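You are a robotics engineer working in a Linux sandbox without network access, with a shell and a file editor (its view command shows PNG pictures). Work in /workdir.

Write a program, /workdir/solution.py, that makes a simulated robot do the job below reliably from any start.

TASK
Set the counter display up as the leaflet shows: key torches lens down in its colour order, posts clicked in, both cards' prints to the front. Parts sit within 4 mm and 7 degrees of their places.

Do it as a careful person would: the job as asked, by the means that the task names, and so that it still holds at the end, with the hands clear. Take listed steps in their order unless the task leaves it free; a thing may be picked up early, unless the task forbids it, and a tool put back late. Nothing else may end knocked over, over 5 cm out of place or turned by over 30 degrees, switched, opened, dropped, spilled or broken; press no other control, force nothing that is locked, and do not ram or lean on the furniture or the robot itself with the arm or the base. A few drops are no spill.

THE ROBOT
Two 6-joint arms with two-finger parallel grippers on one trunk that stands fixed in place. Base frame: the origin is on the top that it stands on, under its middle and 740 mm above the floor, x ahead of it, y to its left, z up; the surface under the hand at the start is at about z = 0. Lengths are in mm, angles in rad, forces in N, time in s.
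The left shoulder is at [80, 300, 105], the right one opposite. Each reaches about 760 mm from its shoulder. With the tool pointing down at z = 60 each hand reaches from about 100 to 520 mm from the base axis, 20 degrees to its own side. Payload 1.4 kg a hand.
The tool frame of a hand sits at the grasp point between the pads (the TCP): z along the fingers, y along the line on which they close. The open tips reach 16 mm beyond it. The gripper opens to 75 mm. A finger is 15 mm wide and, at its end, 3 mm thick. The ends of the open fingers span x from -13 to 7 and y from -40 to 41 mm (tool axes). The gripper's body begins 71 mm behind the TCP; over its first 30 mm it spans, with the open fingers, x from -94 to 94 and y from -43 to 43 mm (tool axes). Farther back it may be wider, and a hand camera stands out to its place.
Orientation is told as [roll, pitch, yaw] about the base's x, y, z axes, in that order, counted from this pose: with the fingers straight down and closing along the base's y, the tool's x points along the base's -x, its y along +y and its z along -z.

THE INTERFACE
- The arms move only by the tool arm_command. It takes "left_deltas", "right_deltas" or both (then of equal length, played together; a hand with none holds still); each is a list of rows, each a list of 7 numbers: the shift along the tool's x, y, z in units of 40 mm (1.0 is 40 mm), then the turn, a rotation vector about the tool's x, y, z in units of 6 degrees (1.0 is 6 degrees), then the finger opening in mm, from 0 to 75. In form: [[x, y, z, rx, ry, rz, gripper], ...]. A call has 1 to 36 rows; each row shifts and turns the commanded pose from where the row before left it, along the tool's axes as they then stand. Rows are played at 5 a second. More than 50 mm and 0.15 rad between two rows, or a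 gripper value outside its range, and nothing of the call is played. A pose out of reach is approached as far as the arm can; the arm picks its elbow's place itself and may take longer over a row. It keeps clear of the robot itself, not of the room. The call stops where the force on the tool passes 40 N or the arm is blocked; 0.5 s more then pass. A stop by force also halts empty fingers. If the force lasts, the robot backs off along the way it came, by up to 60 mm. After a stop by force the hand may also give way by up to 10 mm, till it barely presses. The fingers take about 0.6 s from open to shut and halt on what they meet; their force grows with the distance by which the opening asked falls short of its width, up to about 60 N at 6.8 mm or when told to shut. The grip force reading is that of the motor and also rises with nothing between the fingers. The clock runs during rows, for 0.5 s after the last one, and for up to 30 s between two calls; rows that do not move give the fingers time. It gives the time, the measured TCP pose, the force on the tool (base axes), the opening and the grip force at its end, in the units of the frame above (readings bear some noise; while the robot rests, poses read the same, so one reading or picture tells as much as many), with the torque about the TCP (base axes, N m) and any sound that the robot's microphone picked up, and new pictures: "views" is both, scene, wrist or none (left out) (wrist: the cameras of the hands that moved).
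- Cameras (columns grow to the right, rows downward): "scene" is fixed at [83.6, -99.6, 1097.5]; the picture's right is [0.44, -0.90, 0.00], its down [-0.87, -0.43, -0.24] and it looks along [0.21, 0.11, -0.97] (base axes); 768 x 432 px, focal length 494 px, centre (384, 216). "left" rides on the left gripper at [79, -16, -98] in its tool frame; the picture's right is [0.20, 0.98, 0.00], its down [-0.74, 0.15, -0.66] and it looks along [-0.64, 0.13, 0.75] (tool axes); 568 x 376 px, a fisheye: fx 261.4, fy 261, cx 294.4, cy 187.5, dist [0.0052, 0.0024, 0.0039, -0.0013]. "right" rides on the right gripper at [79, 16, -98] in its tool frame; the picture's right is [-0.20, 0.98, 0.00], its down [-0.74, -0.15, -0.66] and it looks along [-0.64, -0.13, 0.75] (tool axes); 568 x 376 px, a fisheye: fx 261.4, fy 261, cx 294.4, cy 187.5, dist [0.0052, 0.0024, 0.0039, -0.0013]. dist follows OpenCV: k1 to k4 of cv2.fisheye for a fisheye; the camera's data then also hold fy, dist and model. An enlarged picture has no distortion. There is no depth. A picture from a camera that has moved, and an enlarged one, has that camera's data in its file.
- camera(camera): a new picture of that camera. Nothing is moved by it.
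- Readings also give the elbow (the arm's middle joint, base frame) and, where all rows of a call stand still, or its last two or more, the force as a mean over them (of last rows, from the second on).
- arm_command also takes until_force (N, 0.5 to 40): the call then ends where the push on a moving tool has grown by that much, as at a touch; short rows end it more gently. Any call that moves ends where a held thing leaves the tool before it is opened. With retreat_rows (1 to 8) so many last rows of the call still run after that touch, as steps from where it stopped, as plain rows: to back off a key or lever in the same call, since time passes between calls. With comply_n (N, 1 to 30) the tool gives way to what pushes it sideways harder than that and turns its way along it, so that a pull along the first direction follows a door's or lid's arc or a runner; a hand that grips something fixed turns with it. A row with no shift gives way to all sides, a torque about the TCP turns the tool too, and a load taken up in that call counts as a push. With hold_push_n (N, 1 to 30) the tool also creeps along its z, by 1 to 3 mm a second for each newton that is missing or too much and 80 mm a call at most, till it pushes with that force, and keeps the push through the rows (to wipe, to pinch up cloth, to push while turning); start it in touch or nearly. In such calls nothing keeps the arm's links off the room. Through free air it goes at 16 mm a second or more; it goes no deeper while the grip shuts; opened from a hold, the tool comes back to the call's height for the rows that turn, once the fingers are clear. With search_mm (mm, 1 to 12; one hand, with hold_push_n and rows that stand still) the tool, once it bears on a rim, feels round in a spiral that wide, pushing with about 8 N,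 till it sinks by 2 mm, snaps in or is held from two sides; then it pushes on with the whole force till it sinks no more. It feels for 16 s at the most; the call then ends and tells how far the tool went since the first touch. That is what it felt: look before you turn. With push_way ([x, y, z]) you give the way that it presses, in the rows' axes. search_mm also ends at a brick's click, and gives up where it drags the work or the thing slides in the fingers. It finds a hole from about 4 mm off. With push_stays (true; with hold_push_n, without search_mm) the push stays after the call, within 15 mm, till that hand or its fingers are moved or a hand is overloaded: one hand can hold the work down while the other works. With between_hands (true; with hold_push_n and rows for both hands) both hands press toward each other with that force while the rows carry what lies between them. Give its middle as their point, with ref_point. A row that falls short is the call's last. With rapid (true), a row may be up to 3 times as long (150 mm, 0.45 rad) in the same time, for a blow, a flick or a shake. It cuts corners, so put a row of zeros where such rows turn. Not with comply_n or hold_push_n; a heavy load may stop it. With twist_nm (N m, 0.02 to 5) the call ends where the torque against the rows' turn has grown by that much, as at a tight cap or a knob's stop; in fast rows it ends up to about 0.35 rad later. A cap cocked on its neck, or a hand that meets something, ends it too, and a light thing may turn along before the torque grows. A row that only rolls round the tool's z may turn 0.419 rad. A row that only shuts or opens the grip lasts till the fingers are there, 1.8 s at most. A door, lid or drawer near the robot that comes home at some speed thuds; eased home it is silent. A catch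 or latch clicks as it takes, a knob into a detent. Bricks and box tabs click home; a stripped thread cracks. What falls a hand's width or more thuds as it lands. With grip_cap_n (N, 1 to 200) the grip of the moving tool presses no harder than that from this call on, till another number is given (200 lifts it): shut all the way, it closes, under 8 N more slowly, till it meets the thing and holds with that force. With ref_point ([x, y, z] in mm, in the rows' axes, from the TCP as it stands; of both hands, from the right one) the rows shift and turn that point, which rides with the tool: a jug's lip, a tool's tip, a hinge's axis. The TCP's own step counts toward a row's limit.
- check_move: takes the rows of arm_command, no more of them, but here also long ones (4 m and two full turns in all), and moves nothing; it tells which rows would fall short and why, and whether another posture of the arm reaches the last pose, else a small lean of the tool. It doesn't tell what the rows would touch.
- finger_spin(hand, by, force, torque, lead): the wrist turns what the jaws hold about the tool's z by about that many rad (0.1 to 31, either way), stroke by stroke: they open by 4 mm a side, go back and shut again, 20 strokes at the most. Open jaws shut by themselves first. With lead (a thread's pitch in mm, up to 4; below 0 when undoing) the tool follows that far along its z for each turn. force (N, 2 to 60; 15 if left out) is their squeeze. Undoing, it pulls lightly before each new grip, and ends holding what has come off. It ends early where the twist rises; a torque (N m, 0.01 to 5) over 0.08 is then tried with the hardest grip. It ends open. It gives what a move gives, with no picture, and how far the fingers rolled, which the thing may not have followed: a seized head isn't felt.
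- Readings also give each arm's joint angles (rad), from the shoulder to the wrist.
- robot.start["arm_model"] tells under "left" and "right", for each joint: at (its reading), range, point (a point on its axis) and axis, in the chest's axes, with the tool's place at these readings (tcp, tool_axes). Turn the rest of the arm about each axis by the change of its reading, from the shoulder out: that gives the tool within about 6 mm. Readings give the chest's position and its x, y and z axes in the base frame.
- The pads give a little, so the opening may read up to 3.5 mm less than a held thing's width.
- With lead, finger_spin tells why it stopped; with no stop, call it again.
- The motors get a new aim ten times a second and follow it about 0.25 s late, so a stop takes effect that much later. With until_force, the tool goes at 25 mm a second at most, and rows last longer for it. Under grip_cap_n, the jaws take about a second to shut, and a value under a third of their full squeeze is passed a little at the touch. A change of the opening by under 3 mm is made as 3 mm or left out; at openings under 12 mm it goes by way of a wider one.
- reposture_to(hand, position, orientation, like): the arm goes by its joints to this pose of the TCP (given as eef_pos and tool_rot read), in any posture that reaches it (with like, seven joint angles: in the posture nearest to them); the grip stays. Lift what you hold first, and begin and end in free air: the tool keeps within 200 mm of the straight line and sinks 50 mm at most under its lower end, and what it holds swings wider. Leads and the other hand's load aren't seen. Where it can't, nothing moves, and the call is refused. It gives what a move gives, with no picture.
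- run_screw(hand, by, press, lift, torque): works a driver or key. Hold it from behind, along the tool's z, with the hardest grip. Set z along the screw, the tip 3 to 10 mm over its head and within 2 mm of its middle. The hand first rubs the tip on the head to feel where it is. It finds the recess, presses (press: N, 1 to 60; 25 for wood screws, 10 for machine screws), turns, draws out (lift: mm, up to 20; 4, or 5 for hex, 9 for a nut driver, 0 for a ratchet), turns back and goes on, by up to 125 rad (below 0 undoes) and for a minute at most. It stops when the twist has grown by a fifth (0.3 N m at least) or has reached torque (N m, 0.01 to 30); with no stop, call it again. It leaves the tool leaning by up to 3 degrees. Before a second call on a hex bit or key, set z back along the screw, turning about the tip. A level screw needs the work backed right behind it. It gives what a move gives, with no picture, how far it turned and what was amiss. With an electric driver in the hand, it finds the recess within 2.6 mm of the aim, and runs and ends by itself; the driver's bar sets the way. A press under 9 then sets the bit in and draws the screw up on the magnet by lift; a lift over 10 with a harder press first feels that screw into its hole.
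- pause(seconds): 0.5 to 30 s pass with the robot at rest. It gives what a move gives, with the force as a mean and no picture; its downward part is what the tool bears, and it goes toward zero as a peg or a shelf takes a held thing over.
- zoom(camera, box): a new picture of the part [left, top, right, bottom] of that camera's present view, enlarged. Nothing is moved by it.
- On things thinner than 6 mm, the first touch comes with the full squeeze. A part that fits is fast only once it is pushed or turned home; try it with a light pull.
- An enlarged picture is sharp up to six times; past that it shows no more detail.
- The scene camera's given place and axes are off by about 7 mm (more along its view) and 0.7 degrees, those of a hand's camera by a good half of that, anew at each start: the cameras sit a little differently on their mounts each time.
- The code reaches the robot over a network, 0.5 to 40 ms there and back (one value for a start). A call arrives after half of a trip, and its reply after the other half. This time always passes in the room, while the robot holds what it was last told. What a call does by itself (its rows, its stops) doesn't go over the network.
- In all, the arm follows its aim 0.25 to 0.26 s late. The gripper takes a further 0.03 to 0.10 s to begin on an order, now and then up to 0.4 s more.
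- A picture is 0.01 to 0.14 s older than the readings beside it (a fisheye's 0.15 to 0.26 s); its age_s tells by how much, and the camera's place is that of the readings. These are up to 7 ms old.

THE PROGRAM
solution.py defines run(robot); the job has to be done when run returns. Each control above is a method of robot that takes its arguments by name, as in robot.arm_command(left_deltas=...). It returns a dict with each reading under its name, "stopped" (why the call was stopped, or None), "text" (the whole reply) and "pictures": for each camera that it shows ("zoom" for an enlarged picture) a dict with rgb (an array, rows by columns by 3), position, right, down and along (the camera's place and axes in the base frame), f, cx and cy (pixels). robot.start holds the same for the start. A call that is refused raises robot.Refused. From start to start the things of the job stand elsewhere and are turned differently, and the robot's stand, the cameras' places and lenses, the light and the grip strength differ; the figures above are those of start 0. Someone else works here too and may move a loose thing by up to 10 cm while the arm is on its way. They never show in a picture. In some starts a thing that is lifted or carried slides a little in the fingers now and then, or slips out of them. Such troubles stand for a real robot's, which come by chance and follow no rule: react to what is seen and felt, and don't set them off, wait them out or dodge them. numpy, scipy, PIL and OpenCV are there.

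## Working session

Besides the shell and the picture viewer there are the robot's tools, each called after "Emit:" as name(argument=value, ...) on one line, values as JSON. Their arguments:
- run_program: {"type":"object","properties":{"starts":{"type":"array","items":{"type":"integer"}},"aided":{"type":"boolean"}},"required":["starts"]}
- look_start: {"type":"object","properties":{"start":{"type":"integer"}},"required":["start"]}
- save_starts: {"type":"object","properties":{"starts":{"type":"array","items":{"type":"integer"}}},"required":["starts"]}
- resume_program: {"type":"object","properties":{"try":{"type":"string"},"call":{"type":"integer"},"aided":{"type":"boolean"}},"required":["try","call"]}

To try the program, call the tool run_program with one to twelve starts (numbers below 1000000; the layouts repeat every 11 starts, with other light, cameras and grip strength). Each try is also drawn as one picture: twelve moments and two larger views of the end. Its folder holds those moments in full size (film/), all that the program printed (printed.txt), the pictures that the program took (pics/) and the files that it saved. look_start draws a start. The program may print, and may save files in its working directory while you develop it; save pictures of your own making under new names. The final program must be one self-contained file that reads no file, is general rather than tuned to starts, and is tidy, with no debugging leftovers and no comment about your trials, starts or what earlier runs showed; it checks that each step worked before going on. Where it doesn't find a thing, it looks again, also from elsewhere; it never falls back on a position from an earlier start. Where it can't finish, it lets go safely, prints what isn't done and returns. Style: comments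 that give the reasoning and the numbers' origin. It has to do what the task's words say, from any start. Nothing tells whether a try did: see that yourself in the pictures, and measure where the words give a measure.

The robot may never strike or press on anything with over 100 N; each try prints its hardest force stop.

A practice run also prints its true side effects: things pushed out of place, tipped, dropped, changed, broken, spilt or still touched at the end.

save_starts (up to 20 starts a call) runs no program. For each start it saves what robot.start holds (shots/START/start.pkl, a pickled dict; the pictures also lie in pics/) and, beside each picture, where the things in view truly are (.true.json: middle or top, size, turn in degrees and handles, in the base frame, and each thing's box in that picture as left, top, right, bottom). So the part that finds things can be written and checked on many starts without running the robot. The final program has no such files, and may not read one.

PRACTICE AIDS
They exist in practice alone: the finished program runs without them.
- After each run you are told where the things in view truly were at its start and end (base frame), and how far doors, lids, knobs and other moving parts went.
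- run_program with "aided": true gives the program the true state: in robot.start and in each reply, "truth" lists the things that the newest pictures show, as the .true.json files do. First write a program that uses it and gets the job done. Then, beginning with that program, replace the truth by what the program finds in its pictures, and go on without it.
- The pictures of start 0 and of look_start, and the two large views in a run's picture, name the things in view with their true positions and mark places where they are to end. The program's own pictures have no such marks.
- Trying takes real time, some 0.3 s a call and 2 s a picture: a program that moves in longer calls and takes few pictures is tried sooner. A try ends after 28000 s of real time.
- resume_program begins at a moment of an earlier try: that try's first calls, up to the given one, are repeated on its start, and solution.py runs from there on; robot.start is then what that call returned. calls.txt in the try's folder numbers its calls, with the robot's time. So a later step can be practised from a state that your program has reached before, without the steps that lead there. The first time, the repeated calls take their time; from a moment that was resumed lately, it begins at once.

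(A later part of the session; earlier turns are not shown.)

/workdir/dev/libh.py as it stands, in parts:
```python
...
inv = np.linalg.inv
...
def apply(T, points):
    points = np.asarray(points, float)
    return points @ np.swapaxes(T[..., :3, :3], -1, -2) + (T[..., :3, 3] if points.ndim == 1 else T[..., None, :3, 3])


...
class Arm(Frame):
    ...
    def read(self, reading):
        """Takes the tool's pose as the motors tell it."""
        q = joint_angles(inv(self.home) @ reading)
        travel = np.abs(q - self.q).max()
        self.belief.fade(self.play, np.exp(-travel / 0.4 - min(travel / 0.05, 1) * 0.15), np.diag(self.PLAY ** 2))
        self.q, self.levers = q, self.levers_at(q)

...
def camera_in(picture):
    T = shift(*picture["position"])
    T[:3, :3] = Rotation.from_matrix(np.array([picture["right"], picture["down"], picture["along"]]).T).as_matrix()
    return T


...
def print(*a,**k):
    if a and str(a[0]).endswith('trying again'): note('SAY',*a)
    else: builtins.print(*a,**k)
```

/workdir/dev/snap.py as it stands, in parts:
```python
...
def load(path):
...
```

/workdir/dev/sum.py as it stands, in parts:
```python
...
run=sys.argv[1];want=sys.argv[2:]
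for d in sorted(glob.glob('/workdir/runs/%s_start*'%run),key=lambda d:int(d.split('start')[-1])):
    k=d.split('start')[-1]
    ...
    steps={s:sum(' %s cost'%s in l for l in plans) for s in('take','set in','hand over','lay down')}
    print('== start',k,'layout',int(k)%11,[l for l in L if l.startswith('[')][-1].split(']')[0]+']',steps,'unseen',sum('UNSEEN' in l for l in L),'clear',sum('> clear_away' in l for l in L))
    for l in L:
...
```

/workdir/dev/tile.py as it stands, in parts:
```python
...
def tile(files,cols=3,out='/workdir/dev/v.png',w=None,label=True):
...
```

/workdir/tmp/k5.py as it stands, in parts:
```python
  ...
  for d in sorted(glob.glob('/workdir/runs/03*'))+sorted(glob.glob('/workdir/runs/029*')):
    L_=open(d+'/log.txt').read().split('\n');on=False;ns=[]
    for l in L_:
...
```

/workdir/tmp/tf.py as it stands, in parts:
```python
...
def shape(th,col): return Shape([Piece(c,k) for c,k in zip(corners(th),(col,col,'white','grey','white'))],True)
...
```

Emit:
run_program(starts=[64,65,66,67,68,69,70,71,72,73,74], aided=true)

```text
start 64: the program ran to its end; ended at 1316 s after 887 calls; force stops 0; side effects: none; picture: runs/032_start64/film.png
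truly, at the start (base frame, mm): display base middle [385.0, 217.0, 15.0], turned -85.0 degrees; low step middle [140.0, 146.0, 12.0], turned -152.0 degrees; key torch middle [380.0, 482.0, 11.0], turned 66.0 degrees; key torch middle [240.0, 392.0, 11.0], turned 104.0 degrees; key torch middle [409.0, 624.0, 11.0], turned 107.0 degrees; key torch middle [277.0, 543.0, 11.0], turned 80.0 degrees; tall step middle [239.0, -143.0, 24.0], turned -40.0 degrees; key torch middle [238.0, 472.0, 11.0], turned 96.0 degrees; key torch middle [380.0, 548.0, 11.0], turned 79.0 degrees; key torch middle [309.0, 652.0, 11.0], turned 91.0 degrees; key torch middle [363.0, 409.0, 11.0], turned 86.0 degrees; post cap middle [209.0, 313.0, 8.0], turned 92.0 degrees; post cap middle [220.0, 607.0, 8.0], turned 128.0 degrees; header card middle [521.0, -47.0, 36.0], turned -70.0 degrees; price card middle [472.0, -65.0, 23.0], turned -70.0 degrees; display post middle [437.0, 29.0, 84.0], turned -70.0 degrees
truly, at the end (base frame, mm): display base middle [228.0, -60.0, 15.0], turned -93.0 degrees; low step middle [140.0, 146.0, 12.0], turned -152.0 degrees; key torch middle [240.0, 392.0, 11.0], turned 104.0 degrees; key torch middle [409.0, 624.0, 11.0], turned 107.0 degrees; key torch middle [277.0, 543.0, 11.0], turned 80.0 degrees; tall step middle [473.0, -271.0, 24.0], turned -14.0 degrees; key torch middle [238.0, 472.0, 11.0], turned 96.0 degrees; key torch middle [380.0, 548.0, 11.0], turned 79.0 degrees; key torch middle [309.0, 652.0, 11.0], turned 91.0 degrees; key torch middle [363.0, 409.0, 11.0], turned 86.0 degrees; post cap middle [209.0, 313.0, 8.0], turned 92.0 degrees; post cap middle [220.0, 607.0, 8.0], turned 128.0 degrees; header card middle [521.0, -47.0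, 36.0], turned -70.0 degrees; price card middle [472.0, -65.0, 23.0], turned -70.0 degrees; display post middle [292.0, 37.0, 88.0], turned -95.0 degrees; display post middle [280.0, -163.0, 88.0], turned -94.0 degrees
exception
real 1901 s; misses 0.0/0 0.1/0

start 65: the program ran to its end; ended at 437 s after 274 calls; force stops 0; side effects: none; picture: runs/032_start65/film.png
truly, at the start (base frame, mm): display base middle [340.0, -273.0, 15.0], turned 27.0 degrees; low step middle [80.0, -477.0, 12.0], turned 159.0 degrees; key torch middle [389.0, -13.0, 11.0], turned 79.0 degrees; key torch middle [265.0, -100.0, 11.0], turned 69.0 degrees; key torch middle [413.0, 156.0, 11.0], turned 100.0 degrees; key torch middle [287.0, 39.0, 11.0], turned 77.0 degrees; tall step middle [355.0, -537.0, 24.0], turned -116.0 degrees; key torch middle [269.0, -25.0, 11.0], turned 73.0 degrees; key torch middle [447.0, 64.0, 11.0], turned 77.0 degrees; key torch middle [280.0, 107.0, 11.0], turned 77.0 degrees; key torch middle [401.0, -106.0, 11.0], turned 89.0 degrees; post cap middle [151.0, 85.0, 8.0], turned 50.0 degrees; post cap middle [153.0, -76.0, 8.0], turned 133.0 degrees; header card middle [610.0, -525.0, 36.0], turned -109.0 degrees; price card middle [561.0, -508.0, 23.0], turned -109.0 degrees; display post middle [529.0, -603.0, 84.0], turned -109.0 degrees
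truly, at the end (base frame, mm): display base middle [380.0, -291.0, 15.0], turned -19.0 degrees; low step middle [80.0, -477.0, 12.0], turned 159.0 degrees; key torch middle [389.0, -13.0, 11.0], turned 79.0 degrees; key torch middle [265.0, -100.0, 11.0], turned 69.0 degrees; key torch middle [413.0, 156.0, 11.0], turned 100.0 degrees; key torch middle [287.0, 39.0, 11.0], turned 77.0 degrees; tall step middle [355.0, -537.0, 24.0], turned -116.0 degrees; key torch middle [269.0, -25.0, 11.0], turned 73.0 degrees; key torch middle [447.0, 64.0, 11.0], turned 77.0 degrees; key torch middle [280.0, 107.0, 11.0], turned 77.0 degrees; key torch middle [401.0, -106.0, 11.0], turned 89.0 degrees; post cap middle [153.0, -76.0, 8.0], turned 133.0 degrees; header card middle [571.0, -385.0, 2.0], turned -54.0 degrees; price card middle [484.0, -562.0, 5.0], turned -73.0 degrees; display post middle [305.0, -203.0, 88.0], turned -18.0 degrees; display post middle [494.0, -268.0, 88.0], turned -19.0 degrees
GAVE UP the header card could not be brought to its place
GAVE UP the price card could not be brought to its place
Stopped: the rack is not back in its place.
Not in place: low step, tall step, green torch, purple torch, red torch, yellow torch, red torch, yellow torch, green torch, purple torch, header card, cap, cap, price card
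real 873 s; misses 0.0/0 0.0/0

start 66: the program ran to its end; ended at 1232 s after 877 calls; force stops 0; side effects: none; picture: runs/032_start66/film.png
truly, at the start (base frame, mm): display base middle [355.0, -84.0, 15.0], turned 93.0 degrees; low step middle [602.0, -240.0, 12.0], turned 94.0 degrees; key torch middle [373.0, 182.0, 11.0], turned 66.0 degrees; key torch middle [186.0, 28.0, 11.0], turned 61.0 degrees; key torch middle [480.0, 201.0, 11.0], turned 98.0 degrees; key torch middle [259.0, 244.0, 11.0], turned 87.0 degrees; tall step middle [206.0, -347.0, 24.0], turned -81.0 degrees; key torch middle [262.0, 103.0, 11.0], turned 89.0 degrees; key torch middle [394.0, 289.0, 11.0], turned 69.0 degrees; key torch middle [233.0, 332.0, 11.0], turned 88.0 degrees; key torch middle [408.0, 95.0, 11.0], turned 95.0 degrees; post cap middle [479.0, -34.0, 8.0], turned -23.0 degrees; post cap middle [181.0, 134.0, 8.0], turned -72.0 degrees; header card middle [466.0, -356.0, 36.0], turned -82.0 degrees; price card middle [415.0, -363.0, 23.0], turned -82.0 degrees; display post middle [401.0, -264.0, 84.0], turned -82.0 degrees
truly, at the end (base frame, mm): display base middle [301.0, -98.0, 15.0], turned 18.0 degrees; low step middle [602.0, -241.0, 12.0], turned 94.0 degrees; key torch middle [373.0, 182.0, 11.0], turned 66.0 degrees; key torch middle [186.0, 28.0, 11.0], turned 61.0 degrees; key torch middle [480.0, 201.0, 11.0], turned 98.0 degrees; key torch middle [259.0, 244.0, 11.0], turned 87.0 degrees; tall step middle [206.0, -347.0, 24.0], turned -81.0 degrees; key torch middle [262.0, 103.0, 11.0], turned 89.0 degrees; key torch middle [394.0, 289.0, 11.0], turned 69.0 degrees; key torch middle [233.0, 332.0, 11.0],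 turned 88.0 degrees; key torch middle [408.0, 95.0, 11.0], turned 95.0 degrees; post cap middle [517.0, 20.0, 8.0], turned 134.0 degrees; post cap middle [181.0, 134.0, 8.0], turned -72.0 degrees; header card middle [535.0, -79.0, 29.0], turned -38.0 degrees; price card middle [413.0, -364.0, 23.0], turned -82.0 degrees; display post middle [188.0, -72.0, 88.0], turned 17.0 degrees
exception
real 1901 s; misses 0.1/0 0.1/0

start 67: the program ran to its end; ended at 1338 s after 957 calls; force stops 0; side effects: none; picture: runs/032_start67/film.png
truly, at the start (base frame, mm): display base middle [362.0, -108.0, 15.0], turned 4.0 degrees; low step middle [107.0, -107.0, 12.0], turned -86.0 degrees; key torch middle [478.0, 150.0, 11.0], turned 90.0 degrees; key torch middle [186.0, 78.0, 11.0], turned 93.0 degrees; key torch middle [406.0, 331.0, 11.0], turned 71.0 degrees; key torch middle [195.0, 231.0, 11.0], turned 60.0 degrees; tall step middle [220.0, -460.0, 24.0], turned -103.0 degrees; key torch middle [290.0, 183.0, 11.0], turned 69.0 degrees; key torch middle [414.0, 254.0, 11.0], turned 75.0 degrees; key torch middle [299.0, 342.0, 11.0], turned 35.0 degrees; key torch middle [485.0, 37.0, 11.0], turned 107.0 degrees; post cap middle [480.0, 284.0, 8.0], turned 47.0 degrees; post cap middle [311.0, 57.0, 8.0], turned -121.0 degrees; header card middle [586.0, -257.0, 36.0], turned -92.0 degrees; price card middle [534.0, -256.0, 23.0], turned -92.0 degrees; display post middle [537.0, -156.0, 84.0], turned -92.0 degrees
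truly, at the end (base frame, mm): display base middle [332.0, -145.0, 15.0], turned 1.0 degrees; low step middle [107.0, -107.0, 12.0], turned -86.0 degrees; key torch middle [478.0, 150.0, 11.0], turned 90.0 degrees; key torch middle [186.0, 78.0, 11.0], turned 93.0 degrees; key torch middle [406.0, 331.0, 11.0], turned 71.0 degrees; key torch middle [195.0, 231.0, 11.0], turned 60.0 degrees; tall step middle [220.0, -460.0, 24.0], turned -103.0 degrees; key torch middle [290.0, 183.0, 11.0], turned 69.0 degrees; key torch middle [414.0, 254.0, 11.0], turned 75.0 degrees; key torch middle [299.0, 342.0, 11.0], turned 35.0 degrees; key torch middle [485.0, 37.0, 11.0], turned 107.0 degrees; post cap middle [480.0, 284.0, 8.0], turned 47.0 degrees; post cap middle [311.0, 57.0, 8.0], turned -121.0 degrees; header card middle [528.0, -357.0, 19.0], turned -75.0 degrees; price card middle [489.0, -363.0, 23.0], turned -75.0 degrees; display post middle [231.0, -88.0, 88.0], turned -179.0 degrees
exception
real 1900 s; misses 0.1/0 0.1/0

start 68: the program ran to its end; ended at 535 s after 323 calls; force stops 0; side effects: none; picture: runs/032_start68/film.png
truly, at the start (base frame, mm): display base middle [269.0, -273.0, 15.0], turned -12.0 degrees; low step middle [99.0, -493.0, 12.0], turned -46.0 degrees; key torch middle [418.0, -14.0, 11.0], turned 77.0 degrees; key torch middle [280.0, -130.0, 11.0], turned 101.0 degrees; key torch middle [384.0, 110.0, 11.0], turned 71.0 degrees; key torch middle [254.0, 39.0, 11.0], turned 77.0 degrees; tall step middle [432.0, -525.0, 24.0], turned -66.0 degrees; key torch middle [157.0, -66.0, 11.0], turned 98.0 degrees; key torch middle [407.0, 47.0, 11.0], turned 81.0 degrees; key torch middle [206.0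, 118.0, 11.0], turned 95.0 degrees; key torch middle [385.0, -117.0, 11.0], turned 108.0 degrees; post cap middle [301.0, 196.0, 8.0], turned 16.0 degrees; post cap middle [452.0, 111.0, 8.0], turned 66.0 degrees; header card middle [581.0, -475.0, 36.0], turned -93.0 degrees; price card middle [529.0, -472.0, 23.0], turned -93.0 degrees; display post middle [534.0, -372.0, 84.0], turned -93.0 degrees
truly, at the end (base frame, mm): display base middle [316.0, -284.0, 15.0], turned 1.0 degrees; low step middle [99.0, -493.0, 12.0], turned -46.0 degrees; key torch middle [418.0, -14.0, 11.0], turned 77.0 degrees; key torch middle [280.0, -130.0, 11.0], turned 101.0 degrees; key torch middle [384.0, 110.0, 11.0], turned 71.0 degrees; key torch middle [254.0, 39.0, 11.0], turned 77.0 degrees; tall step middle [432.0, -525.0, 24.0], turned -66.0 degrees; key torch middle [157.0, -66.0, 11.0], turned 98.0 degrees; key torch middle [407.0, 47.0, 11.0], turned 81.0 degrees; key torch middle [206.0, 118.0, 11.0], turned 95.0 degrees; key torch middle [385.0, -117.0, 11.0], turned 108.0 degrees; post cap middle [301.0, 196.0, 8.0], turned 16.0 degrees; post cap middle [452.0, 111.0, 8.0], turned 66.0 degrees; header card middle [315.0, -226.0, 125.0], turned 1.0 degrees; price card middle [374.0, -384.0, 17.0], turned -18.0 degrees; display post middle [216.0, -226.0, 88.0], turned 0.0 degrees
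GAVE UP the price card could not be brought to its place
Not in place: low step, tall step, green torch, purple torch, red torch, yellow torch, red torch, yellow torch, green torch, purple torch, cap, cap, price card
real 1042 s; misses 0.0/0 0.1/0 0.3/0 33.3/7

start 69: the program ran to its end; ended at 389 s after 255 calls; force stops 0; side effects: none; picture: runs/032_start69/film.png
truly, at the start (base frame, mm): display base middle [278.0, -273.0, 15.0], turned -54.0 degrees; low step middle [569.0, -508.0, 12.0], turned 91.0 degrees; key torch middle [384.0, -24.0, 11.0], turned 74.0 degrees; key torch middle [284.0, -87.0, 11.0], turned 84.0 degrees; key torch middle [469.0, 136.0, 11.0], turned 32.0 degrees; key torch middle [164.0, 26.0, 11.0], turned 69.0 degrees; tall step middle [171.0, -471.0, 24.0], turned -178.0 degrees; key torch middle [283.0, 18.0, 11.0], turned 61.0 degrees; key torch middle [469.0, -29.0, 11.0], turned 89.0 degrees; key torch middle [335.0, 132.0, 11.0], turned 47.0 degrees; key torch middle [406.0, -95.0, 11.0], turned 84.0 degrees; post cap middle [100.0, -105.0, 8.0], turned 120.0 degrees; post cap middle [483.0, -137.0, 8.0], turned -82.0 degrees; header card middle [463.0, -568.0, 36.0], turned -94.0 degrees; price card middle [411.0, -564.0, 23.0], turned -94.0 degrees; display post middle [418.0, -465.0, 84.0], turned -94.0 degrees
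truly, at the end (base frame, mm): display base middle [320.0, -274.0, 15.0], turned -11.0 degrees; low step middle [569.0, -508.0, 12.0], turned 91.0 degrees; key torch middle [384.0, -24.0, 11.0], turned 74.0 degrees; key torch middle [284.0, -87.0, 11.0], turned 84.0 degrees; key torch middle [469.0, 136.0, 11.0], turned 32.0 degrees; key torch middle [164.0, 26.0, 11.0], turned 69.0 degrees; tall step middle [171.0, -471.0, 24.0], turned -178.0 degrees; key torch middle [283.0, 18.0, 11.0], turned 61.0 degrees; key torch middle [469.0, -29.0, 11.0], turned 89.0 degrees; key torch middle [335.0, 132.0, 11.0], turned 47.0 degrees; key torch middle [406.0, -95.0, 11.0], turned 84.0 degrees; post cap middle [100.0, -105.0, 8.0], turned 120.0 degrees; post cap middle [483.0, -137.0, 8.0], turned -82.0 degrees; header card middle [332.0, -215.0, 125.0], turned -11.0 degrees; price card middle [384.0, -548.0, 5.0], turned -94.0 degrees; display post middle [233.0, -196.0, 88.0], turned -12.0 degrees
GAVE UP the price card could not be brought to its place
Not in place: low step, tall step, green torch, purple torch, red torch, yellow torch, red torch, yellow torch, green torch, purple torch, cap, cap, price card
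real 712 s; misses 0.0/0 0.0/0 0.7/0

start 70: the program ran to its end; ended at 507 s after 325 calls; force stops 0; side effects: none; picture: runs/032_start70/film.png
truly, at the start (base frame, mm): display base middle [182.0, 107.0, 15.0], turned 83.0 degrees; low step middle [261.0, -107.0, 12.0], turned -20.0 degrees; key torch middle [406.0, 386.0, 11.0], turned 75.0 degrees; key torch middle [382.0, 200.0, 11.0], turned 82.0 degrees; key torch middle [401.0, 516.0, 11.0], turned 63.0 degrees; key torch middle [194.0, 345.0, 11.0], turned 71.0 degrees; tall step middle [398.0, 60.0, 24.0], turned -158.0 degrees; key torch middle [287.0, 396.0, 11.0], turned 92.0 degrees; key torch middle [385.0, 448.0, 11.0], turned 81.0 degrees; key torch middle [206.0, 487.0, 11.0], turned 75.0 degrees; key torch middle [403.0, 316.0, 11.0], turned 59.0 degrees; post cap middle [572.0, 38.0, 8.0], turned 120.0 degrees; post cap middle [233.0, 570.0, 8.0], turned 64.0 degrees; header card middle [489.0, -168.0, 36.0], turned -90.0 degrees; price card middle [437.0, -169.0, 23.0], turned -90.0 degrees; display post middle [437.0, -69.0, 84.0], turned -90.0 degrees
truly, at the end (base frame, mm): display base middle [263.0, -149.0, 15.0], turned 11.0 degrees; low step middle [288.0, -313.0, 12.0], turned 12.0 degrees; key torch middle [406.0, 386.0, 11.0], turned 75.0 degrees; key torch middle [382.0, 200.0, 11.0], turned 82.0 degrees; key torch middle [401.0, 516.0, 11.0], turned 63.0 degrees; key torch middle [194.0, 345.0, 11.0], turned 71.0 degrees; tall step middle [398.0, 60.0, 24.0], turned -158.0 degrees; key torch middle [287.0, 396.0, 11.0], turned 92.0 degrees; key torch middle [385.0, 448.0, 11.0], turned 81.0 degrees; key torch middle [206.0, 487.0, 11.0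], turned 75.0 degrees; key torch middle [403.0, 316.0, 11.0], turned 59.0 degrees; post cap middle [572.0, 38.0, 8.0], turned 120.0 degrees; post cap middle [233.0, 570.0, 8.0], turned 64.0 degrees; header card middle [251.0, -91.0, 125.0], turned 11.0 degrees; price card middle [275.0, -211.0, 27.0], turned 11.0 degrees; display post middle [153.0, -110.0, 88.0], turned 11.0 degrees
Not in place: low step, tall step, green torch, purple torch, red torch, yellow torch, red torch, yellow torch, green torch, purple torch, cap, cap
real 1029 s; misses 0.0/0 0.1/0 0.3/0 0.5/0

start 71: the program ran to its end; ended at 332 s after 201 calls; force stops 0; side effects: none; picture: runs/032_start71/film.png
truly, at the start (base frame, mm): display base middle [261.0, -278.0, 15.0], turned -126.0 degrees; low step middle [145.0, -503.0, 12.0], turned -33.0 degrees; key torch middle [413.0, -17.0, 11.0], turned 75.0 degrees; key torch middle [303.0, -100.0, 11.0], turned 79.0 degrees; key torch middle [411.0, 154.0, 11.0], turned 48.0 degrees; key torch middle [285.0, 48.0, 11.0], turned 81.0 degrees; tall step middle [347.0, -541.0, 24.0], turned -97.0 degrees; key torch middle [291.0, -27.0, 11.0], turned 76.0 degrees; key torch middle [372.0, 81.0, 11.0], turned 79.0 degrees; key torch middle [187.0, 67.0, 11.0], turned 61.0 degrees; key torch middle [399.0, -101.0, 11.0], turned 74.0 degrees; post cap middle [440.0, -253.0, 8.0], turned -86.0 degrees; post cap middle [122.0, -89.0, 8.0], turned 95.0 degrees; header card middle [534.0, -541.0, 36.0], turned -61.0 degrees; price card middle [488.0, -566.0, 23.0], turned -61.0 degrees; display post middle [440.0, -478.0, 84.0], turned -61.0 degrees
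truly, at the end (base frame, mm): display base middle [326.0, -295.0, 15.0], turned -161.0 degrees; low step middle [145.0, -503.0, 12.0], turned -33.0 degrees; key torch middle [413.0, -17.0, 11.0], turned 75.0 degrees; key torch middle [303.0, -100.0, 11.0], turned 79.0 degrees; key torch middle [411.0, 154.0, 11.0], turned 48.0 degrees; key torch middle [285.0, 48.0, 11.0], turned 81.0 degrees; tall step middle [347.0, -541.0, 24.0], turned -97.0 degrees; key torch middle [291.0, -27.0, 11.0], turned 76.0 degrees; key torch middle [372.0, 81.0, 11.0], turned 79.0 degrees; key torch middle [187.0, 67.0, 11.0], turned 61.0 degrees; key torch middle [399.0, -101.0, 11.0], turned 74.0 degrees; post cap middle [202.0, -116.0, 8.0], turned -91.0 degrees; post cap middle [122.0, -89.0, 8.0], turned 95.0 degrees; header card middle [534.0, -541.0, 36.0], turned -61.0 degrees; price card middle [488.0, -566.0, 23.0], turned -61.0 degrees; display post middle [439.0, -319.0, 88.0], turned 18.0 degrees
GAVE UP the header card could not be brought to its place
GAVE UP the price card could not be brought to its place
Not in place: low step, tall step, green torch, purple torch, red torch, yellow torch, red torch, yellow torch, green torch, purple torch, header card, cap, cap, price card
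real 947 s; misses 0.0/0 0.0/0

start 72: the program ran to its end; ended at 542 s after 362 calls; force stops 0; side effects: none; picture: runs/032_start72/film.png
truly, at the start (base frame, mm): display base middle [358.0, -270.0, 15.0], turned 164.0 degrees; low step middle [138.0, -498.0, 12.0], turned 130.0 degrees; key torch middle [369.0, -13.0, 11.0], turned 83.0 degrees; key torch middle [281.0, -110.0, 11.0], turned 71.0 degrees; key torch middle [408.0, 148.0, 11.0], turned 96.0 degrees; key torch middle [225.0, 41.0, 11.0], turned 81.0 degrees; tall step middle [349.0, -521.0, 24.0], turned 68.0 degrees; key torch middle [264.0, -33.0, 11.0], turned 84.0 degrees; key torch middle [468.0, 13.0, 11.0], turned 98.0 degrees; key torch middle [337.0, 68.0, 11.0], turned 74.0 degrees; key torch middle [385.0, -118.0, 11.0], turned 102.0 degrees; post cap middle [129.0, -225.0, 8.0], turned 156.0 degrees; post cap middle [383.0, 246.0, 8.0], turned 77.0 degrees; header card middle [539.0, -538.0, 36.0], turned -103.0 degrees; price card middle [489.0, -526.0, 23.0], turned -103.0 degrees; display post middle [512.0, -429.0, 84.0], turned -103.0 degrees
truly, at the end (base frame, mm): display base middle [360.0, -287.0, 15.0], turned -166.0 degrees; low step middle [138.0, -498.0, 12.0], turned 130.0 degrees; key torch middle [369.0, -13.0, 11.0], turned 83.0 degrees; key torch middle [281.0, -110.0, 11.0], turned 71.0 degrees; key torch middle [408.0, 148.0, 11.0], turned 96.0 degrees; key torch middle [225.0, 41.0, 11.0], turned 81.0 degrees; tall step middle [349.0, -521.0, 24.0], turned 68.0 degrees; key torch middle [264.0, -33.0, 11.0], turned 84.0 degrees; key torch middle [468.0, 13.0, 11.0], turned 98.0 degrees; key torch middle [337.0, 68.0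, 11.0], turned 74.0 degrees; key torch middle [385.0, -118.0, 11.0], turned 102.0 degrees; post cap middle [383.0, 246.0, 8.0], turned 77.0 degrees; header card middle [374.0, -344.0, 125.0], turned -166.0 degrees; price card middle [345.0, -225.0, 27.0], turned -166.0 degrees; display post middle [471.0, -320.0, 88.0], turned -167.0 degrees; display post middle [277.0, -368.0, 88.0], turned -166.0 degrees
Not in place: low step, tall step, green torch, purple torch, red torch, yellow torch, red torch, yellow torch, green torch, purple torch, cap, cap
real 989 s; misses 0.0/0 0.0/0 0.2/0 0.6/1

start 73: the program ran to its end; ended at 463 s after 283 calls; force stops 0; side effects: none; picture: runs/032_start73/film.png
truly, at the start (base frame, mm): display base middle [270.0, -238.0, 15.0], turned -92.0 degrees; low step middle [29.0, -484.0, 12.0], turned -54.0 degrees; key torch middle [421.0, -8.0, 11.0], turned 89.0 degrees; key torch middle [123.0, -103.0, 11.0], turned 96.0 degrees; key torch middle [422.0, 186.0, 11.0], turned 89.0 degrees; key torch middle [127.0, 22.0, 11.0], turned 112.0 degrees; tall step middle [275.0, -489.0, 24.0], turned -68.0 degrees; key torch middle [240.0, 1.0, 11.0], turned 89.0 degrees; key torch middle [328.0, 139.0, 11.0], turned 46.0 degrees; key torch middle [165.0, 196.0, 11.0], turned 96.0 degrees; key torch middle [327.0, -55.0, 11.0], turned 54.0 degrees; post cap middle [437.0, 74.0, 8.0], turned 68.0 degrees; post cap middle [451.0, -163.0, 8.0], turned 35.0 degrees; header card middle [480.0, -438.0, 36.0], turned -116.0 degrees; price card middle [432.0, -414.0, 23.0], turned -116.0 degrees; display post middle [477.0, -326.0, 84.0], turned -116.0 degrees
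truly, at the end (base frame, mm): display base middle [314.0, -262.0, 15.0], turned -29.0 degrees; low step middle [29.0, -484.0, 12.0], turned -54.0 degrees; key torch middle [421.0, -8.0, 11.0], turned 89.0 degrees; key torch middle [123.0, -103.0, 11.0], turned 96.0 degrees; key torch middle [422.0, 186.0, 11.0], turned 89.0 degrees; key torch middle [127.0, 22.0, 11.0], turned 112.0 degrees; tall step middle [275.0, -489.0, 24.0], turned -68.0 degrees; key torch middle [240.0, 1.0, 11.0], turned 89.0 degrees; key torch middle [328.0, 139.0, 11.0], turned 46.0 degrees; key torch middle [165.0, 196.0, 11.0], turned 96.0 degrees; key torch middle [327.0, -55.0, 11.0], turned 54.0 degrees; post cap middle [437.0, 74.0, 8.0], turned 68.0 degrees; post cap middle [451.0, -163.0, 8.0], turned 35.0 degrees; header card middle [519.0, -294.0, 15.0], turned -48.0 degrees; price card middle [387.0, -412.0, 22.0], turned -77.0 degrees; display post middle [256.0, -162.0, 88.0], turned -29.0 degrees
GAVE UP the header card could not be brought to its place
GAVE UP the price card could not be brought to its place
Stopped: the rack is not back in its place.
Not in place: low step, tall step, green torch, purple torch, red torch, yellow torch, red torch, yellow torch, green torch, purple torch, header card, cap, cap, price card
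real 991 s; misses 0.0/0 0.0/0

start 74: the program ran to its end; ended at 1330 s after 930 calls; force stops 0; side effects: none; picture: runs/032_start74/film.png
truly, at the start (base frame, mm): display base middle [288.0, -79.0, 15.0], turned 169.0 degrees; low step middle [171.0, -371.0, 12.0], turned -87.0 degrees; key torch middle [361.0, 180.0, 11.0], turned 81.0 degrees; key torch middle [122.0, 70.0, 11.0], turned 46.0 degrees; key torch middle [324.0, 327.0, 11.0], turned 65.0 degrees; key torch middle [163.0, 242.0, 11.0], turned 75.0 degrees; tall step middle [244.0, -401.0, 24.0], turned 88.0 degrees; key torch middle [229.0, 96.0, 11.0], turned 97.0 degrees; key torch middle [443.0, 155.0, 11.0], turned 82.0 degrees; key torch middle [226.0, 346.0, 11.0], turned 59.0 degrees; key torch middle [318.0, 58.0, 11.0], turned 95.0 degrees; post cap middle [384.0, 255.0, 8.0], turned 169.0 degrees; post cap middle [426.0, 62.0, 8.0], turned 149.0 degrees; header card middle [421.0, -399.0, 36.0], turned -114.0 degrees; price card middle [373.0, -378.0, 23.0], turned -114.0 degrees; display post middle [414.0, -285.0, 84.0], turned -114.0 degrees
truly, at the end (base frame, mm): display base middle [357.0, -152.0, 15.0], turned -133.0 degrees; low step middle [171.0, -371.0, 12.0], turned -87.0 degrees; key torch middle [361.0, 180.0, 11.0], turned 81.0 degrees; key torch middle [324.0, 327.0, 11.0], turned 65.0 degrees; key torch middle [163.0, 242.0, 11.0], turned 75.0 degrees; tall step middle [244.0, -401.0, 24.0], turned 88.0 degrees; key torch middle [229.0, 96.0, 11.0], turned 97.0 degrees; key torch middle [443.0, 155.0, 11.0], turned 82.0 degrees; key torch middle [226.0, 346.0, 11.0], turned 59.0 degrees; key torch middle [318.0, 58.0, 11.0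], turned 96.0 degrees; post cap middle [384.0, 255.0, 8.0], turned 169.0 degrees; post cap middle [426.0, 62.0, 8.0], turned 149.0 degrees; header card middle [428.0, -375.0, 50.0], turned -117.0 degrees; price card middle [373.0, -378.0, 23.0], turned -114.0 degrees; display post middle [469.0, -120.0, 88.0], turned -133.0 degrees; display post middle [332.0, -265.0, 88.0], turned -133.0 degrees
exception
real 1900 s; misses 0.1/0 0.0/0
```

```bash
cd /workdir; cat > dev/dsum.py <<'EOF'
"""python3 dev/dsum.py RUN [STARTS]: what followed each injected drop"""
import sys,glob,re,itertools
run=sys.argv[1];want=sys.argv[2:]
for d in sorted(glob.glob('/workdir/runs/%s_start*'%run),key=lambda d:int(d.split('start')[-1])):
    k=d.split('start')[-1]
    if want and k not in want: continue
    L=open(d+'/log.txt').read().split('\n');print('== start',k)
    on=False;out=[]
    for l in L:
        if 'DROP' in l: on=True
        if on and ('SAY' in l or 'DROP' in l or ' PLAN ' in l or 'DONE' in l or (' rec ' in l and 'True' in l) or 'STATE end' in l): out.append(l)
    last=None;n=0
    for l in out:
        key=re.sub(r'\[.*?\] ','',l,1)[:38]
        if key==last: n+=1;continue
        if n: print('      x',n+1)
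        n=0;last=key;print('  ',l[:135])
    if n: print('      x',n+1)
EOF
python3 dev/dsum.py 032 | cut -c1-140
```

```text
== start 64
   [125 c237 763s] DROP header card (475 -60 68 | -0 1 -73)
   [125 c238 763s] SAY the header card has left the left hand; trying again
   [187 c323 983s] SAY not found: header card; trying again
      x 7
       _br(s,thing,seat);d,a=seat.miss(thing);note('DONE',thing.name,'miss %.1f %.1f'%(d,a/DEG),versus(thing))
== start 65
   [112 c247 644s] DROP header card (508 -349 150 | 0 0 -44)
   [112 c248 644s] SAY the header card has left the right hand; trying again
   [114 c251 653s]   rec scene header card [ 563. -387.    2.] True match 0.94 colour 0.65 (540 -406 1 | -90 0 -54)
   [116 c253 667s] SAY no grasp brings the header card to its place; trying again
      x 10
   [116 c255 763s] PLAN price card right take cost 0.2 at (504 -562 6 | 0 0 -74) (-6 0 41 | 180 30 180)
   [119 c263 778s] PLAN price card right set in cost 0.0 at (502 -562 28 | -0 1 -73) 
   [119 c264 779s] DROP price card (492 -532 40 | -1 1 -67)
   [119 c265 780s] SAY the price card has left the right hand; trying again
   [121 c268 789s]   rec scene price card [ 477. -568.    2.] True match 0.91 colour 1.00 (460 -569 2 | 77 -0 106)
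   [123 c270 798s] SAY no grasp brings the price card to its place; trying again
      x 10
   [123 c272 853s] SAY no way to move the rack; trying again
      x 6
== start 66
   [93 c186 529s] DROP header card (424 -174 115 | -1 3 -36)
   [93 c187 530s] SAY the header card has left the right hand; trying again
   [140 c247 791s]   rec left header card [ 463. -200.    2.] True match 0.89 colour 0.65 (443 -219 4 | -91 6 -48)
   [140 c247 792s] PLAN header card right take cost 14.4 at (443 -219 4 | -91 6 -48) (-3 -15 30 | 90 0 165)
   [143 c255 806s] PLAN header card right set in cost 2.7 at (445 -216 40 | -90 5 -47) 
   [143 c257 814s] SAY the header card has left the right hand; trying again
   [209 c344 1017s] SAY not found: header card; trying again
      x 7
       _br(s,thing,seat);d,a=seat.miss(thing);note('DONE',thing.name,'miss %.1f %.1f'%(d,a/DEG),versus(thing))
== start 67
   [102 c214 595s] DROP header card (495 -327 79 | -6 1 -67)
   [102 c215 595s] SAY the header card has left the right hand; trying again
   [162 c296 842s] SAY not found: header card; trying again
      x 9
       _br(s,thing,seat);d,a=seat.miss(thing);note('DONE',thing.name,'miss %.1f %.1f'%(d,a/DEG),versus(thing))
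== start 68
   [103 c256 844s] DROP header card (313 -222 160 | 0 -0 1)
   [103 c257 845s] SAY the header card has left the right hand; trying again
   [105 c260 851s] DONE header card miss 0.3 1.3 vs truth [-3.5  1.6  0.3] yaw -0.4 tilt 0
   [105 c260 869s] PLAN price card right take cost 0.3 at (519 -512 6 | 0 -0 -67) (-6 0 41 | 180 30 180)
   [108 c271 882s] PLAN price card right set in cost 0.0 at (519 -514 34 | 0 -1 -67) 
   [108 c272 885s] DROP price card (324 -353 63 | 0 1 -3)
   [108 c273 885s] SAY the price card has left the right hand; trying again
   [114 c282 932s] PLAN price card right take cost 0.8 at (313 -345 3 | 2 -1 1) (-4 0 42 | 180 20 180)
   [124 c306 994s] SAY the fingers shut to 0 mm on the price card, not to 3 mm; trying again
   [124 c306 996s] SAY no grasp brings the price card to its place; trying again
      x 9
== start 69
   [71 c156 391s] DROP header card (339 -211 181 | 1 -1 -12)
   [71 c157 392s] SAY the header card has left the right hand; trying again
   [78 c169 447s]   rec scene header card [ 346. -159.    2.] True match 0.95 colour 0.99 (356 -131 2 | 90 0 -14)
   [80 c171 451s] PLAN header card right take cost 29.4 at (356 -131 2 | 90 0 -14) (-38 16 30 | -90 0 -180)
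   [83 c180 462s] PLAN header card right hand over cost 14.4 at (353 -133 29 | 90 1 -14) 
   [87 c195 488s] PLAN header card left hand over cost 5.7 at (301 47 88 | 17 7 108) 
   [91 c210 515s] PLAN header card right set in cost 0.3 at (346 -136 153 | -39 18 46) 
   [98 c232 575s] DONE header card miss 0.7 0.1 vs truth [ 4.5  1.5 -0.2] yaw -0.8 tilt 0
   [98 c232 603s] PLAN price card right take cost 0.0 at (414 -563 6 | 0 -0 -94) (-2 0 43 | 180 10 180)
   [101 c243 621s] PLAN price card right set in cost 0.0 at (413 -562 27 | -0 0 -94) 
   [101 c244 622s] DROP price card (408 -520 38 | -1 1 -82)
   [101 c245 622s] SAY the price card has left the right hand; trying again
   [103 c249 636s]   rec scene price card [ 386. -547.    2.] True match 0.97 colour 1.00 (404 -548 9 | 103 -0 -94)
   [105 c251 644s] SAY no grasp brings the price card to its place; trying again
      x 10
== start 70
   [100 c215 794s] DROP header card (497 -263 32 | 1 -3 -82)
   [100 c216 795s] SAY the header card has left the right hand; trying again
   [102 c219 813s] PLAN header card right take cost 2.7 at (490 -259 6 | -0 -0 -83) (-6 0 62 | 180 30 180)
   [105 c231 844s] PLAN header card right set in cost 0.6 at (488 -253 39 | -2 -0 -83) 
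   [113 c257 887s] DONE header card miss 0.3 0.2 vs truth [-5.6 -2.5 -0.2] yaw -0.1 tilt 0
   [113 c257 927s] PLAN price card right take cost 0.1 at (439 -260 6 | 0 0 -83) (-2 0 43 | 180 10 180)
   [116 c269 948s] PLAN price card right set in cost 0.2 at (439 -256 33 | -0 0 -83) 
   [116 c270 949s] DROP price card (421 -247 40 | -0 1 -74)
   [116 c271 950s] SAY the price card has left the right hand; trying again
   [118 c274 958s] PLAN price card right take cost 1.4 at (440 -259 7 | -0 -0 -83) (-2 0 43 | 180 10 180)
   [121 c285 977s] PLAN price card right set in cost 0.5 at (441 -254 38 | -8 -1 -83) 
   [129 c309 1004s] DONE price card miss 0.5 0.3 vs truth [-6.1 -2.3 -0.4] yaw 0.1 tilt 0
== start 71
== start 72
   [110 c245 751s] DROP header card (361 -346 161 | -0 0 -166)
   [110 c246 752s] SAY the header card has left the right hand; trying again
   [112 c249 768s] DONE header card miss 0.2 0.1 vs truth [-11.3  -0.6   0.2] yaw -0.1 tilt 0
   [112 c249 808s] PLAN price card right take cost 0.0 at (504 -452 6 | 0 -0 -132) (4 0 42 | 180 20 0)
   [115 c261 828s] PLAN price card right set in cost 0.0 at (505 -452 35 | 1 1 -132) 
   [115 c263 837s] DROP price card (537 -202 264 | 11 26 -141)
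   [115 c264 838s] SAY the price card has left the right hand; trying again
   [117 c267 844s]   rec scene price card [ 487. -195.    2.] True match 0.97 colour 0.89 (472 -199 1 | -90 0 -70)
   [119 c269 852s] PLAN price card right take cost 32.1 at (472 -199 1 | -90 0 -70) (15 -16 17 | -90 0 0)
   [122 c282 867s] PLAN price card right hand over cost 18.2 at (472 -200 26 | -90 -0 -70) 
   [126 c296 890s] PLAN price card left hand over cost 7.0 at (239 -126 115 | -52 -15 -60) 
   [130 c312 915s] PLAN price card right set in cost 0.7 at (274 98 169 | 11 -0 -80) 
   [138 c342 957s] DONE price card miss 0.6 1.5 vs truth [-10.1  -0.7  -0.4] yaw -1.0 tilt 0
== start 73
   [87 c194 574s] DROP header card (493 -265 224 | 19 -8 -56)
   [87 c195 574s] SAY the header card has left the right hand; trying again
   [123 c239 745s]   rec scene header card [ 523. -299.    2.] True match 0.96 colour 0.46 (501 -314 -6 | -64 -1 -48)
   [124 c240 755s] SAY no grasp brings the header card to its place; trying again
      x 10
   [124 c242 866s] PLAN price card right take cost 0.1 at (429 -485 6 | 0 0 -102) (-2 0 43 | 180 10 180)
   [127 c253 883s] PLAN price card right set in cost 0.1 at (428 -486 30 | 1 0 -102) 
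   [127 c254 884s] DROP price card (354 -373 64 | 0 1 -62)
   [127 c255 885s] SAY the price card has left the right hand; trying again
   [147 c279 947s]   rec right price card [ 242. -444.    2.] True match 0.72 colour 0.42 (259 -438 2 | 90 -0 -68)
   [147 c279 948s] SAY no grasp brings the price card to its place; trying again
      x 10
   [147 c281 974s] SAY no way to move the rack; trying again
      x 6
== start 74
   [80 c170 482s] DROP header card (424 -326 97 | -0 -4 -121)
   [80 c171 483s] SAY the header card has left the right hand; trying again
   [144 c254 717s] SAY not found: header card; trying again
      x 8
       _br(s,thing,seat);d,a=seat.miss(thing);note('DONE',thing.name,'miss %.1f %.1f'%(d,a/DEG),versus(thing))/workdir/dev/dsum.py:14: DeprecationWarning: 'count' is passed as positional argument
  key=re.sub(r'\[.*?\] ','',l,1)[:38]
```

```bash
cd /workdir; for d in runs/0{1,2}*_start* runs/030_start*; do [ -f $d/log.txt ] || continue; n=$(grep -c "> grip" $d/log.txt); grep -H "SAY.*has left" $d/log.txt | sed 's/; trying again//; s#runs/##; s#/log.txt##' ; done | cut -c1-110; for r in 022 023 024 025 026 027 028 029 030; do echo -n "$r: "; ls -d runs/${r}_start* 2>/dev/null | wc -l | tr '\n' ' '; cat runs/${r}_start*/log.txt 2>/dev/null | grep -c "> take"; done
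```

```text
029_start35:[114 c258 489s] SAY the red torch has left the left hand
030_start43:[76 c113 296s] SAY the low step has left the right hand
030_start43:[104 c188 407s] SAY the green torch has left the left hand
030_start43:[141 c288 563s] SAY the red torch has left the left hand
030_start50:[256 c680 1313s] SAY the header card has left the right hand
030_start51:[129 c310 571s] SAY the yellow torch has left the left hand
022: 3 0
023: 3 65
024: 11 0
025: 11 0
026: 2 0
027: 1 0
028: 11 0
029: 11 156
030: 11 186
```

```bash
cd /workdir; for s in 029_start35 030_start43 030_start50 030_start51; do echo $s; grep -B7 "SAY.*has left" runs/$s/log.txt | grep -v "fit \|STATE\|TROUBLE" | cut -c1-160; done
```

```text
029_start35
[114 c257 485s]   UNSEEN red torch
[114 c257 486s] PLAN red torch left hand over cost 4.9 at (385 -10 41 | 101 -75 77) 
[114 c257 486s] > hand_over left
[114 c258 489s]   >> arm_command stopped in row 12 (left hand): the held thing left the tool; the commanded pose is now the measured one ['heard: thud', 'stoppe
[114 c258 489s] SAY the red torch has left the left hand; trying again
030_start43
[75 c111 290s]     glide right (104 -485 56 | -180 12 39) miss [-0.4  2.2 -2.1] 0.2 F [0.6, 0.2, -1.3] open 33.1
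[76 c112 293s] PLAN low step right set in cost 0.0 at (79 -478 27 | 0 -0 159) 
[76 c112 293s] > set_in right
[76 c113 296s]   >> arm_command stopped in row 15 (right hand): the held thing left the tool; the commanded pose is now the measured one ['stopped in row 15 (ri
[76 c113 296s] SAY the low step has left the right hand; trying again
--
[103 c183 402s]     glide left (247 -25 45 | -180 9 174) miss [ 0.7  1.1 -0.3] 0.1 F [1.6, -0.6, 1.3] open 41.0
[104 c185 404s]     glide left (243 -24 21 | -180 9 174) miss [-0.7 -1.1  3.2] 0.4 F [2.1, -2.3, 1.5] open 41.0
[104 c186 405s]     glide left (243 -24 21 | -180 9 174) miss [ 0.2  0.4 -0.5] 0.2 F [-0.1, 0.8, 0.8] open 41.0
[104 c188 407s]   >> arm_command stopped in row 4 (left hand): the held thing left the tool; the commanded pose is now the measured one ['stopped in row 4 (left
[104 c188 407s] SAY the green torch has left the left hand; trying again
--
[140 c286 559s]     glide left (362 -16 48 | 180 9 -180) miss [-0.3  1.2 -0.3] 0.3 F [-2.0, 1.9, -0.8] open 25.3
[141 c287 561s] PLAN red torch left hand over cost 5.5 at (356 -15 43 | 103 -75 77) 
[141 c287 561s] > hand_over left
[141 c288 563s]   >> arm_command stopped in row 11 (left hand): the held thing left the tool; the commanded pose is now the measured one ['stopped in row 11 (le
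[141 c288 563s] SAY the red torch has left the left hand; trying again
030_start50
[256 c677 1311s]     glide right (490 -528 67 | -180 40 -135) miss [ 1.3 -0.4  0.6] 0.3 F [3.3, -4.2, 0.9] open 16.9
[256 c678 1311s]     glide right (490 -528 67 | -180 40 -135) miss [-0.4  0.  -0.6] 0.2 F [4.4, -4.1, 1.1] open 16.9
[256 c680 1313s]   >> arm_command stopped in row 4 (right hand): the held thing left the tool; the commanded pose is now the measured one ['stopped in row 4 (ri
[256 c680 1313s] SAY the header card has left the right hand; trying again
030_start51
[129 c309 570s]   UNSEEN yellow torch
[129 c309 570s] PLAN yellow torch left hand over cost 4.9 at (296 -47 42 | 102 -75 54) 
[129 c309 570s] > hand_over left
[129 c310 571s]   >> arm_command stopped in row 1 (left hand): the held thing left the tool; the commanded pose is now the measured one ['stopped in row 1 (left
[129 c310 571s] SAY the yellow torch has left the left hand; trying again
```

```bash
cd /workdir; for s in 66 67 74 73; do ls runs/032_start$s/look | wc -l; grep -A3 "DROP header" runs/032_start$s/log.txt | head -4 | cut -c1-100; done; ls runs/032_start67/film | head -20; cat dev/tile.py
```

```text
297
[93 c186 529s] DROP header card (424 -174 115 | -1 3 -36)
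[93 c187 530s] < set_in TROUBLE the header card has left the right hand
[93 c187 530s] SAY the header card has left the right hand; trying again
[93 c187 530s] > lose header card
305
[102 c214 595s] DROP header card (495 -327 79 | -6 1 -67)
[102 c215 595s] < set_in TROUBLE the header card has left the right hand
[102 c215 595s] SAY the header card has left the right hand; trying again
[102 c215 595s] > lose header card
318
[80 c170 482s] DROP header card (424 -326 97 | -0 -4 -121)
[80 c171 483s] < set_in TROUBLE the header card has left the right hand
[80 c171 483s] SAY the header card has left the right hand; trying again
[80 c171 483s] > lose header card
105
[87 c194 574s] DROP header card (493 -265 224 | 19 -8 -56)
[87 c195 574s] < set_in TROUBLE the header card has left the right hand
[87 c195 574s] SAY the header card has left the right hand; trying again
[87 c195 574s] > lose header card
00_0s.png
01_34s.png
02_93s.png
03_136s.png
04_196s.png
05_289s.png
06_462s.png
07_643s.png
08_805s.png
09_947s.png
10_1171s.png
11_1338s.png
import sys,cv2,numpy as np
def tile(files,cols=3,out='/workdir/dev/v.png',w=None,label=True):
    ims=[cv2.imread(f) if isinstance(f,str) else f for f in files]
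    if w: ims=[cv2.resize(i,(w,int(i.shape[0]*w/i.shape[1])),interpolation=cv2.INTER_AREA if w<i.shape[1] else cv2.INTER_CUBIC) for i in ims]
    W=max(i.shape[1] for i in ims);H=max(i.shape[0] for i in ims)
    rows=(len(ims)+cols-1)//cols
    M=np.zeros((rows*H,cols*W,3),np.uint8)
    for k,i in enumerate(ims):
        y,x=k//cols*H,k%cols*W
        M[y:y+i.shape[0],x:x+i.shape[1]]=i
        if label and isinstance(files[k],str): cv2.putText(M,files[k].split('/')[-1][:-4],(x+4,y+16),0,.5,(0,0,255),1)
    cv2.imwrite(out,M)
if __name__=='__main__':
    tile(sys.argv[3:],int(sys.argv[1]),w=int(sys.argv[2]))
```

```bash
cd /workdir; cat > dev/near.py <<'EOF'
"""python3 dev/near.py RUN_START x y z [from_call] [n]: the program's views that show a place best"""
import sys,glob,pickle,re;sys.path.insert(0,'/workdir/dev')
from snap import *
from tile import tile
run=sys.argv[1];p=np.array(list(map(float,sys.argv[2:5])));first=int(sys.argv[5]) if len(sys.argv)>5 else 0;n=int(sys.argv[6]) if len(sys.argv)>6 else 3
out=[]
for f in sorted(glob.glob('/workdir/runs/%s/snap/*.pkl'%run),key=lambda f:int(f.split('/')[-1][:-4])):
    k=int(f.split('/')[-1][:-4])
    if k<first: continue
    d=pickle.load(open(f,'rb'));pic=d['picture'];C=camera_in(pic);c=apply(inv(C),p)
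    if c[2]<50: continue
    uv=c[:2]/c[2]*pic['f']+[pic['cx'],pic['cy']];im=cv2.imdecode(d['png'],1);h,w=im.shape[:2];r=130*pic['f']/c[2]
    if 0.3*r<uv[0]<w-0.3*r and 0.3*r<uv[1]<h-0.3*r:
        M=np.float32([[1,0,r-uv[0]],[0,1,r-uv[1]]])*(200/r)
        crop=cv2.warpAffine(im[...,::-1].copy() if False else im,M,(400,400));cv2.putText(crop,'%s %d %s'%(run[-2:],k,d['cam']),(4,16),0,.55,(255,0,0),2)
        out.append((r,k,d['cam'],crop[...,::-1].copy()))
print(run,len(out),[(k,c,int(r)) for r,k,c,_ in out][:40])
best=[o for o in sorted(out,key=lambda o:-o[0]) if o[2]=='scene'][:1]+[o for o in sorted(out,key=lambda o:-o[0]) if o[2]!='scene'][:n-1]
for i,o in enumerate(best): cv2.imwrite('/workdir/tmp/near_%s_%d.png'%(run[-2:],i),o[3])
EOF
rm -f tmp/near_*; python3 dev/near.py 032_start66 535 -79 29 260 | cut -c1-300; python3 dev/near.py 032_start67 528 -357 19 216| cut -c1-300; python3 dev/near.py 032_start74 428 -375 50 172| cut -c1-300; python3 dev/near.py 032_start73 519 -294 15 196| cut -c1-300; python3 -c "
import sys,glob;sys.path.insert(0,'dev');from tile import tile
tile(sorted(glob.glob('tmp/near_*.png')),3,label=False)"
```

```text
032_start66 157 [(265, 'scene', 92), (266, 'scene', 77), (274, 'scene', 92), (275, 'scene', 77), (277, 'scene', 92), (278, 'scene', 77), (280, 'right', 99), (282, 'right', 108), (283, 'scene', 92), (284, 'scene', 77), (288, 'right', 110), (289, 'right', 65), (291, 'right', 95), (292, 'scene', 92), (
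032_start67 226 [(216, 'scene', 79), (217, 'scene', 77), (221, 'left', 77), (225, 'scene', 79), (226, 'scene', 77), (228, 'scene', 79), (229, 'scene', 77), (232, 'right', 228), (233, 'right', 101), (234, 'scene', 79), (235, 'scene', 77), (238, 'right', 213), (239, 'right', 95), (240, 'left', 90), (2
032_start74 207 [(172, 'left', 93), (173, 'scene', 101), (182, 'scene', 101), (185, 'right', 235), (187, 'right', 142), (188, 'right', 231), (190, 'right', 114), (191, 'scene', 101), (200, 'scene', 101), (203, 'right', 234), (205, 'right', 163), (207, 'left', 89), (208, 'scene', 101), (211, 'scene',
032_start73 0 []
```

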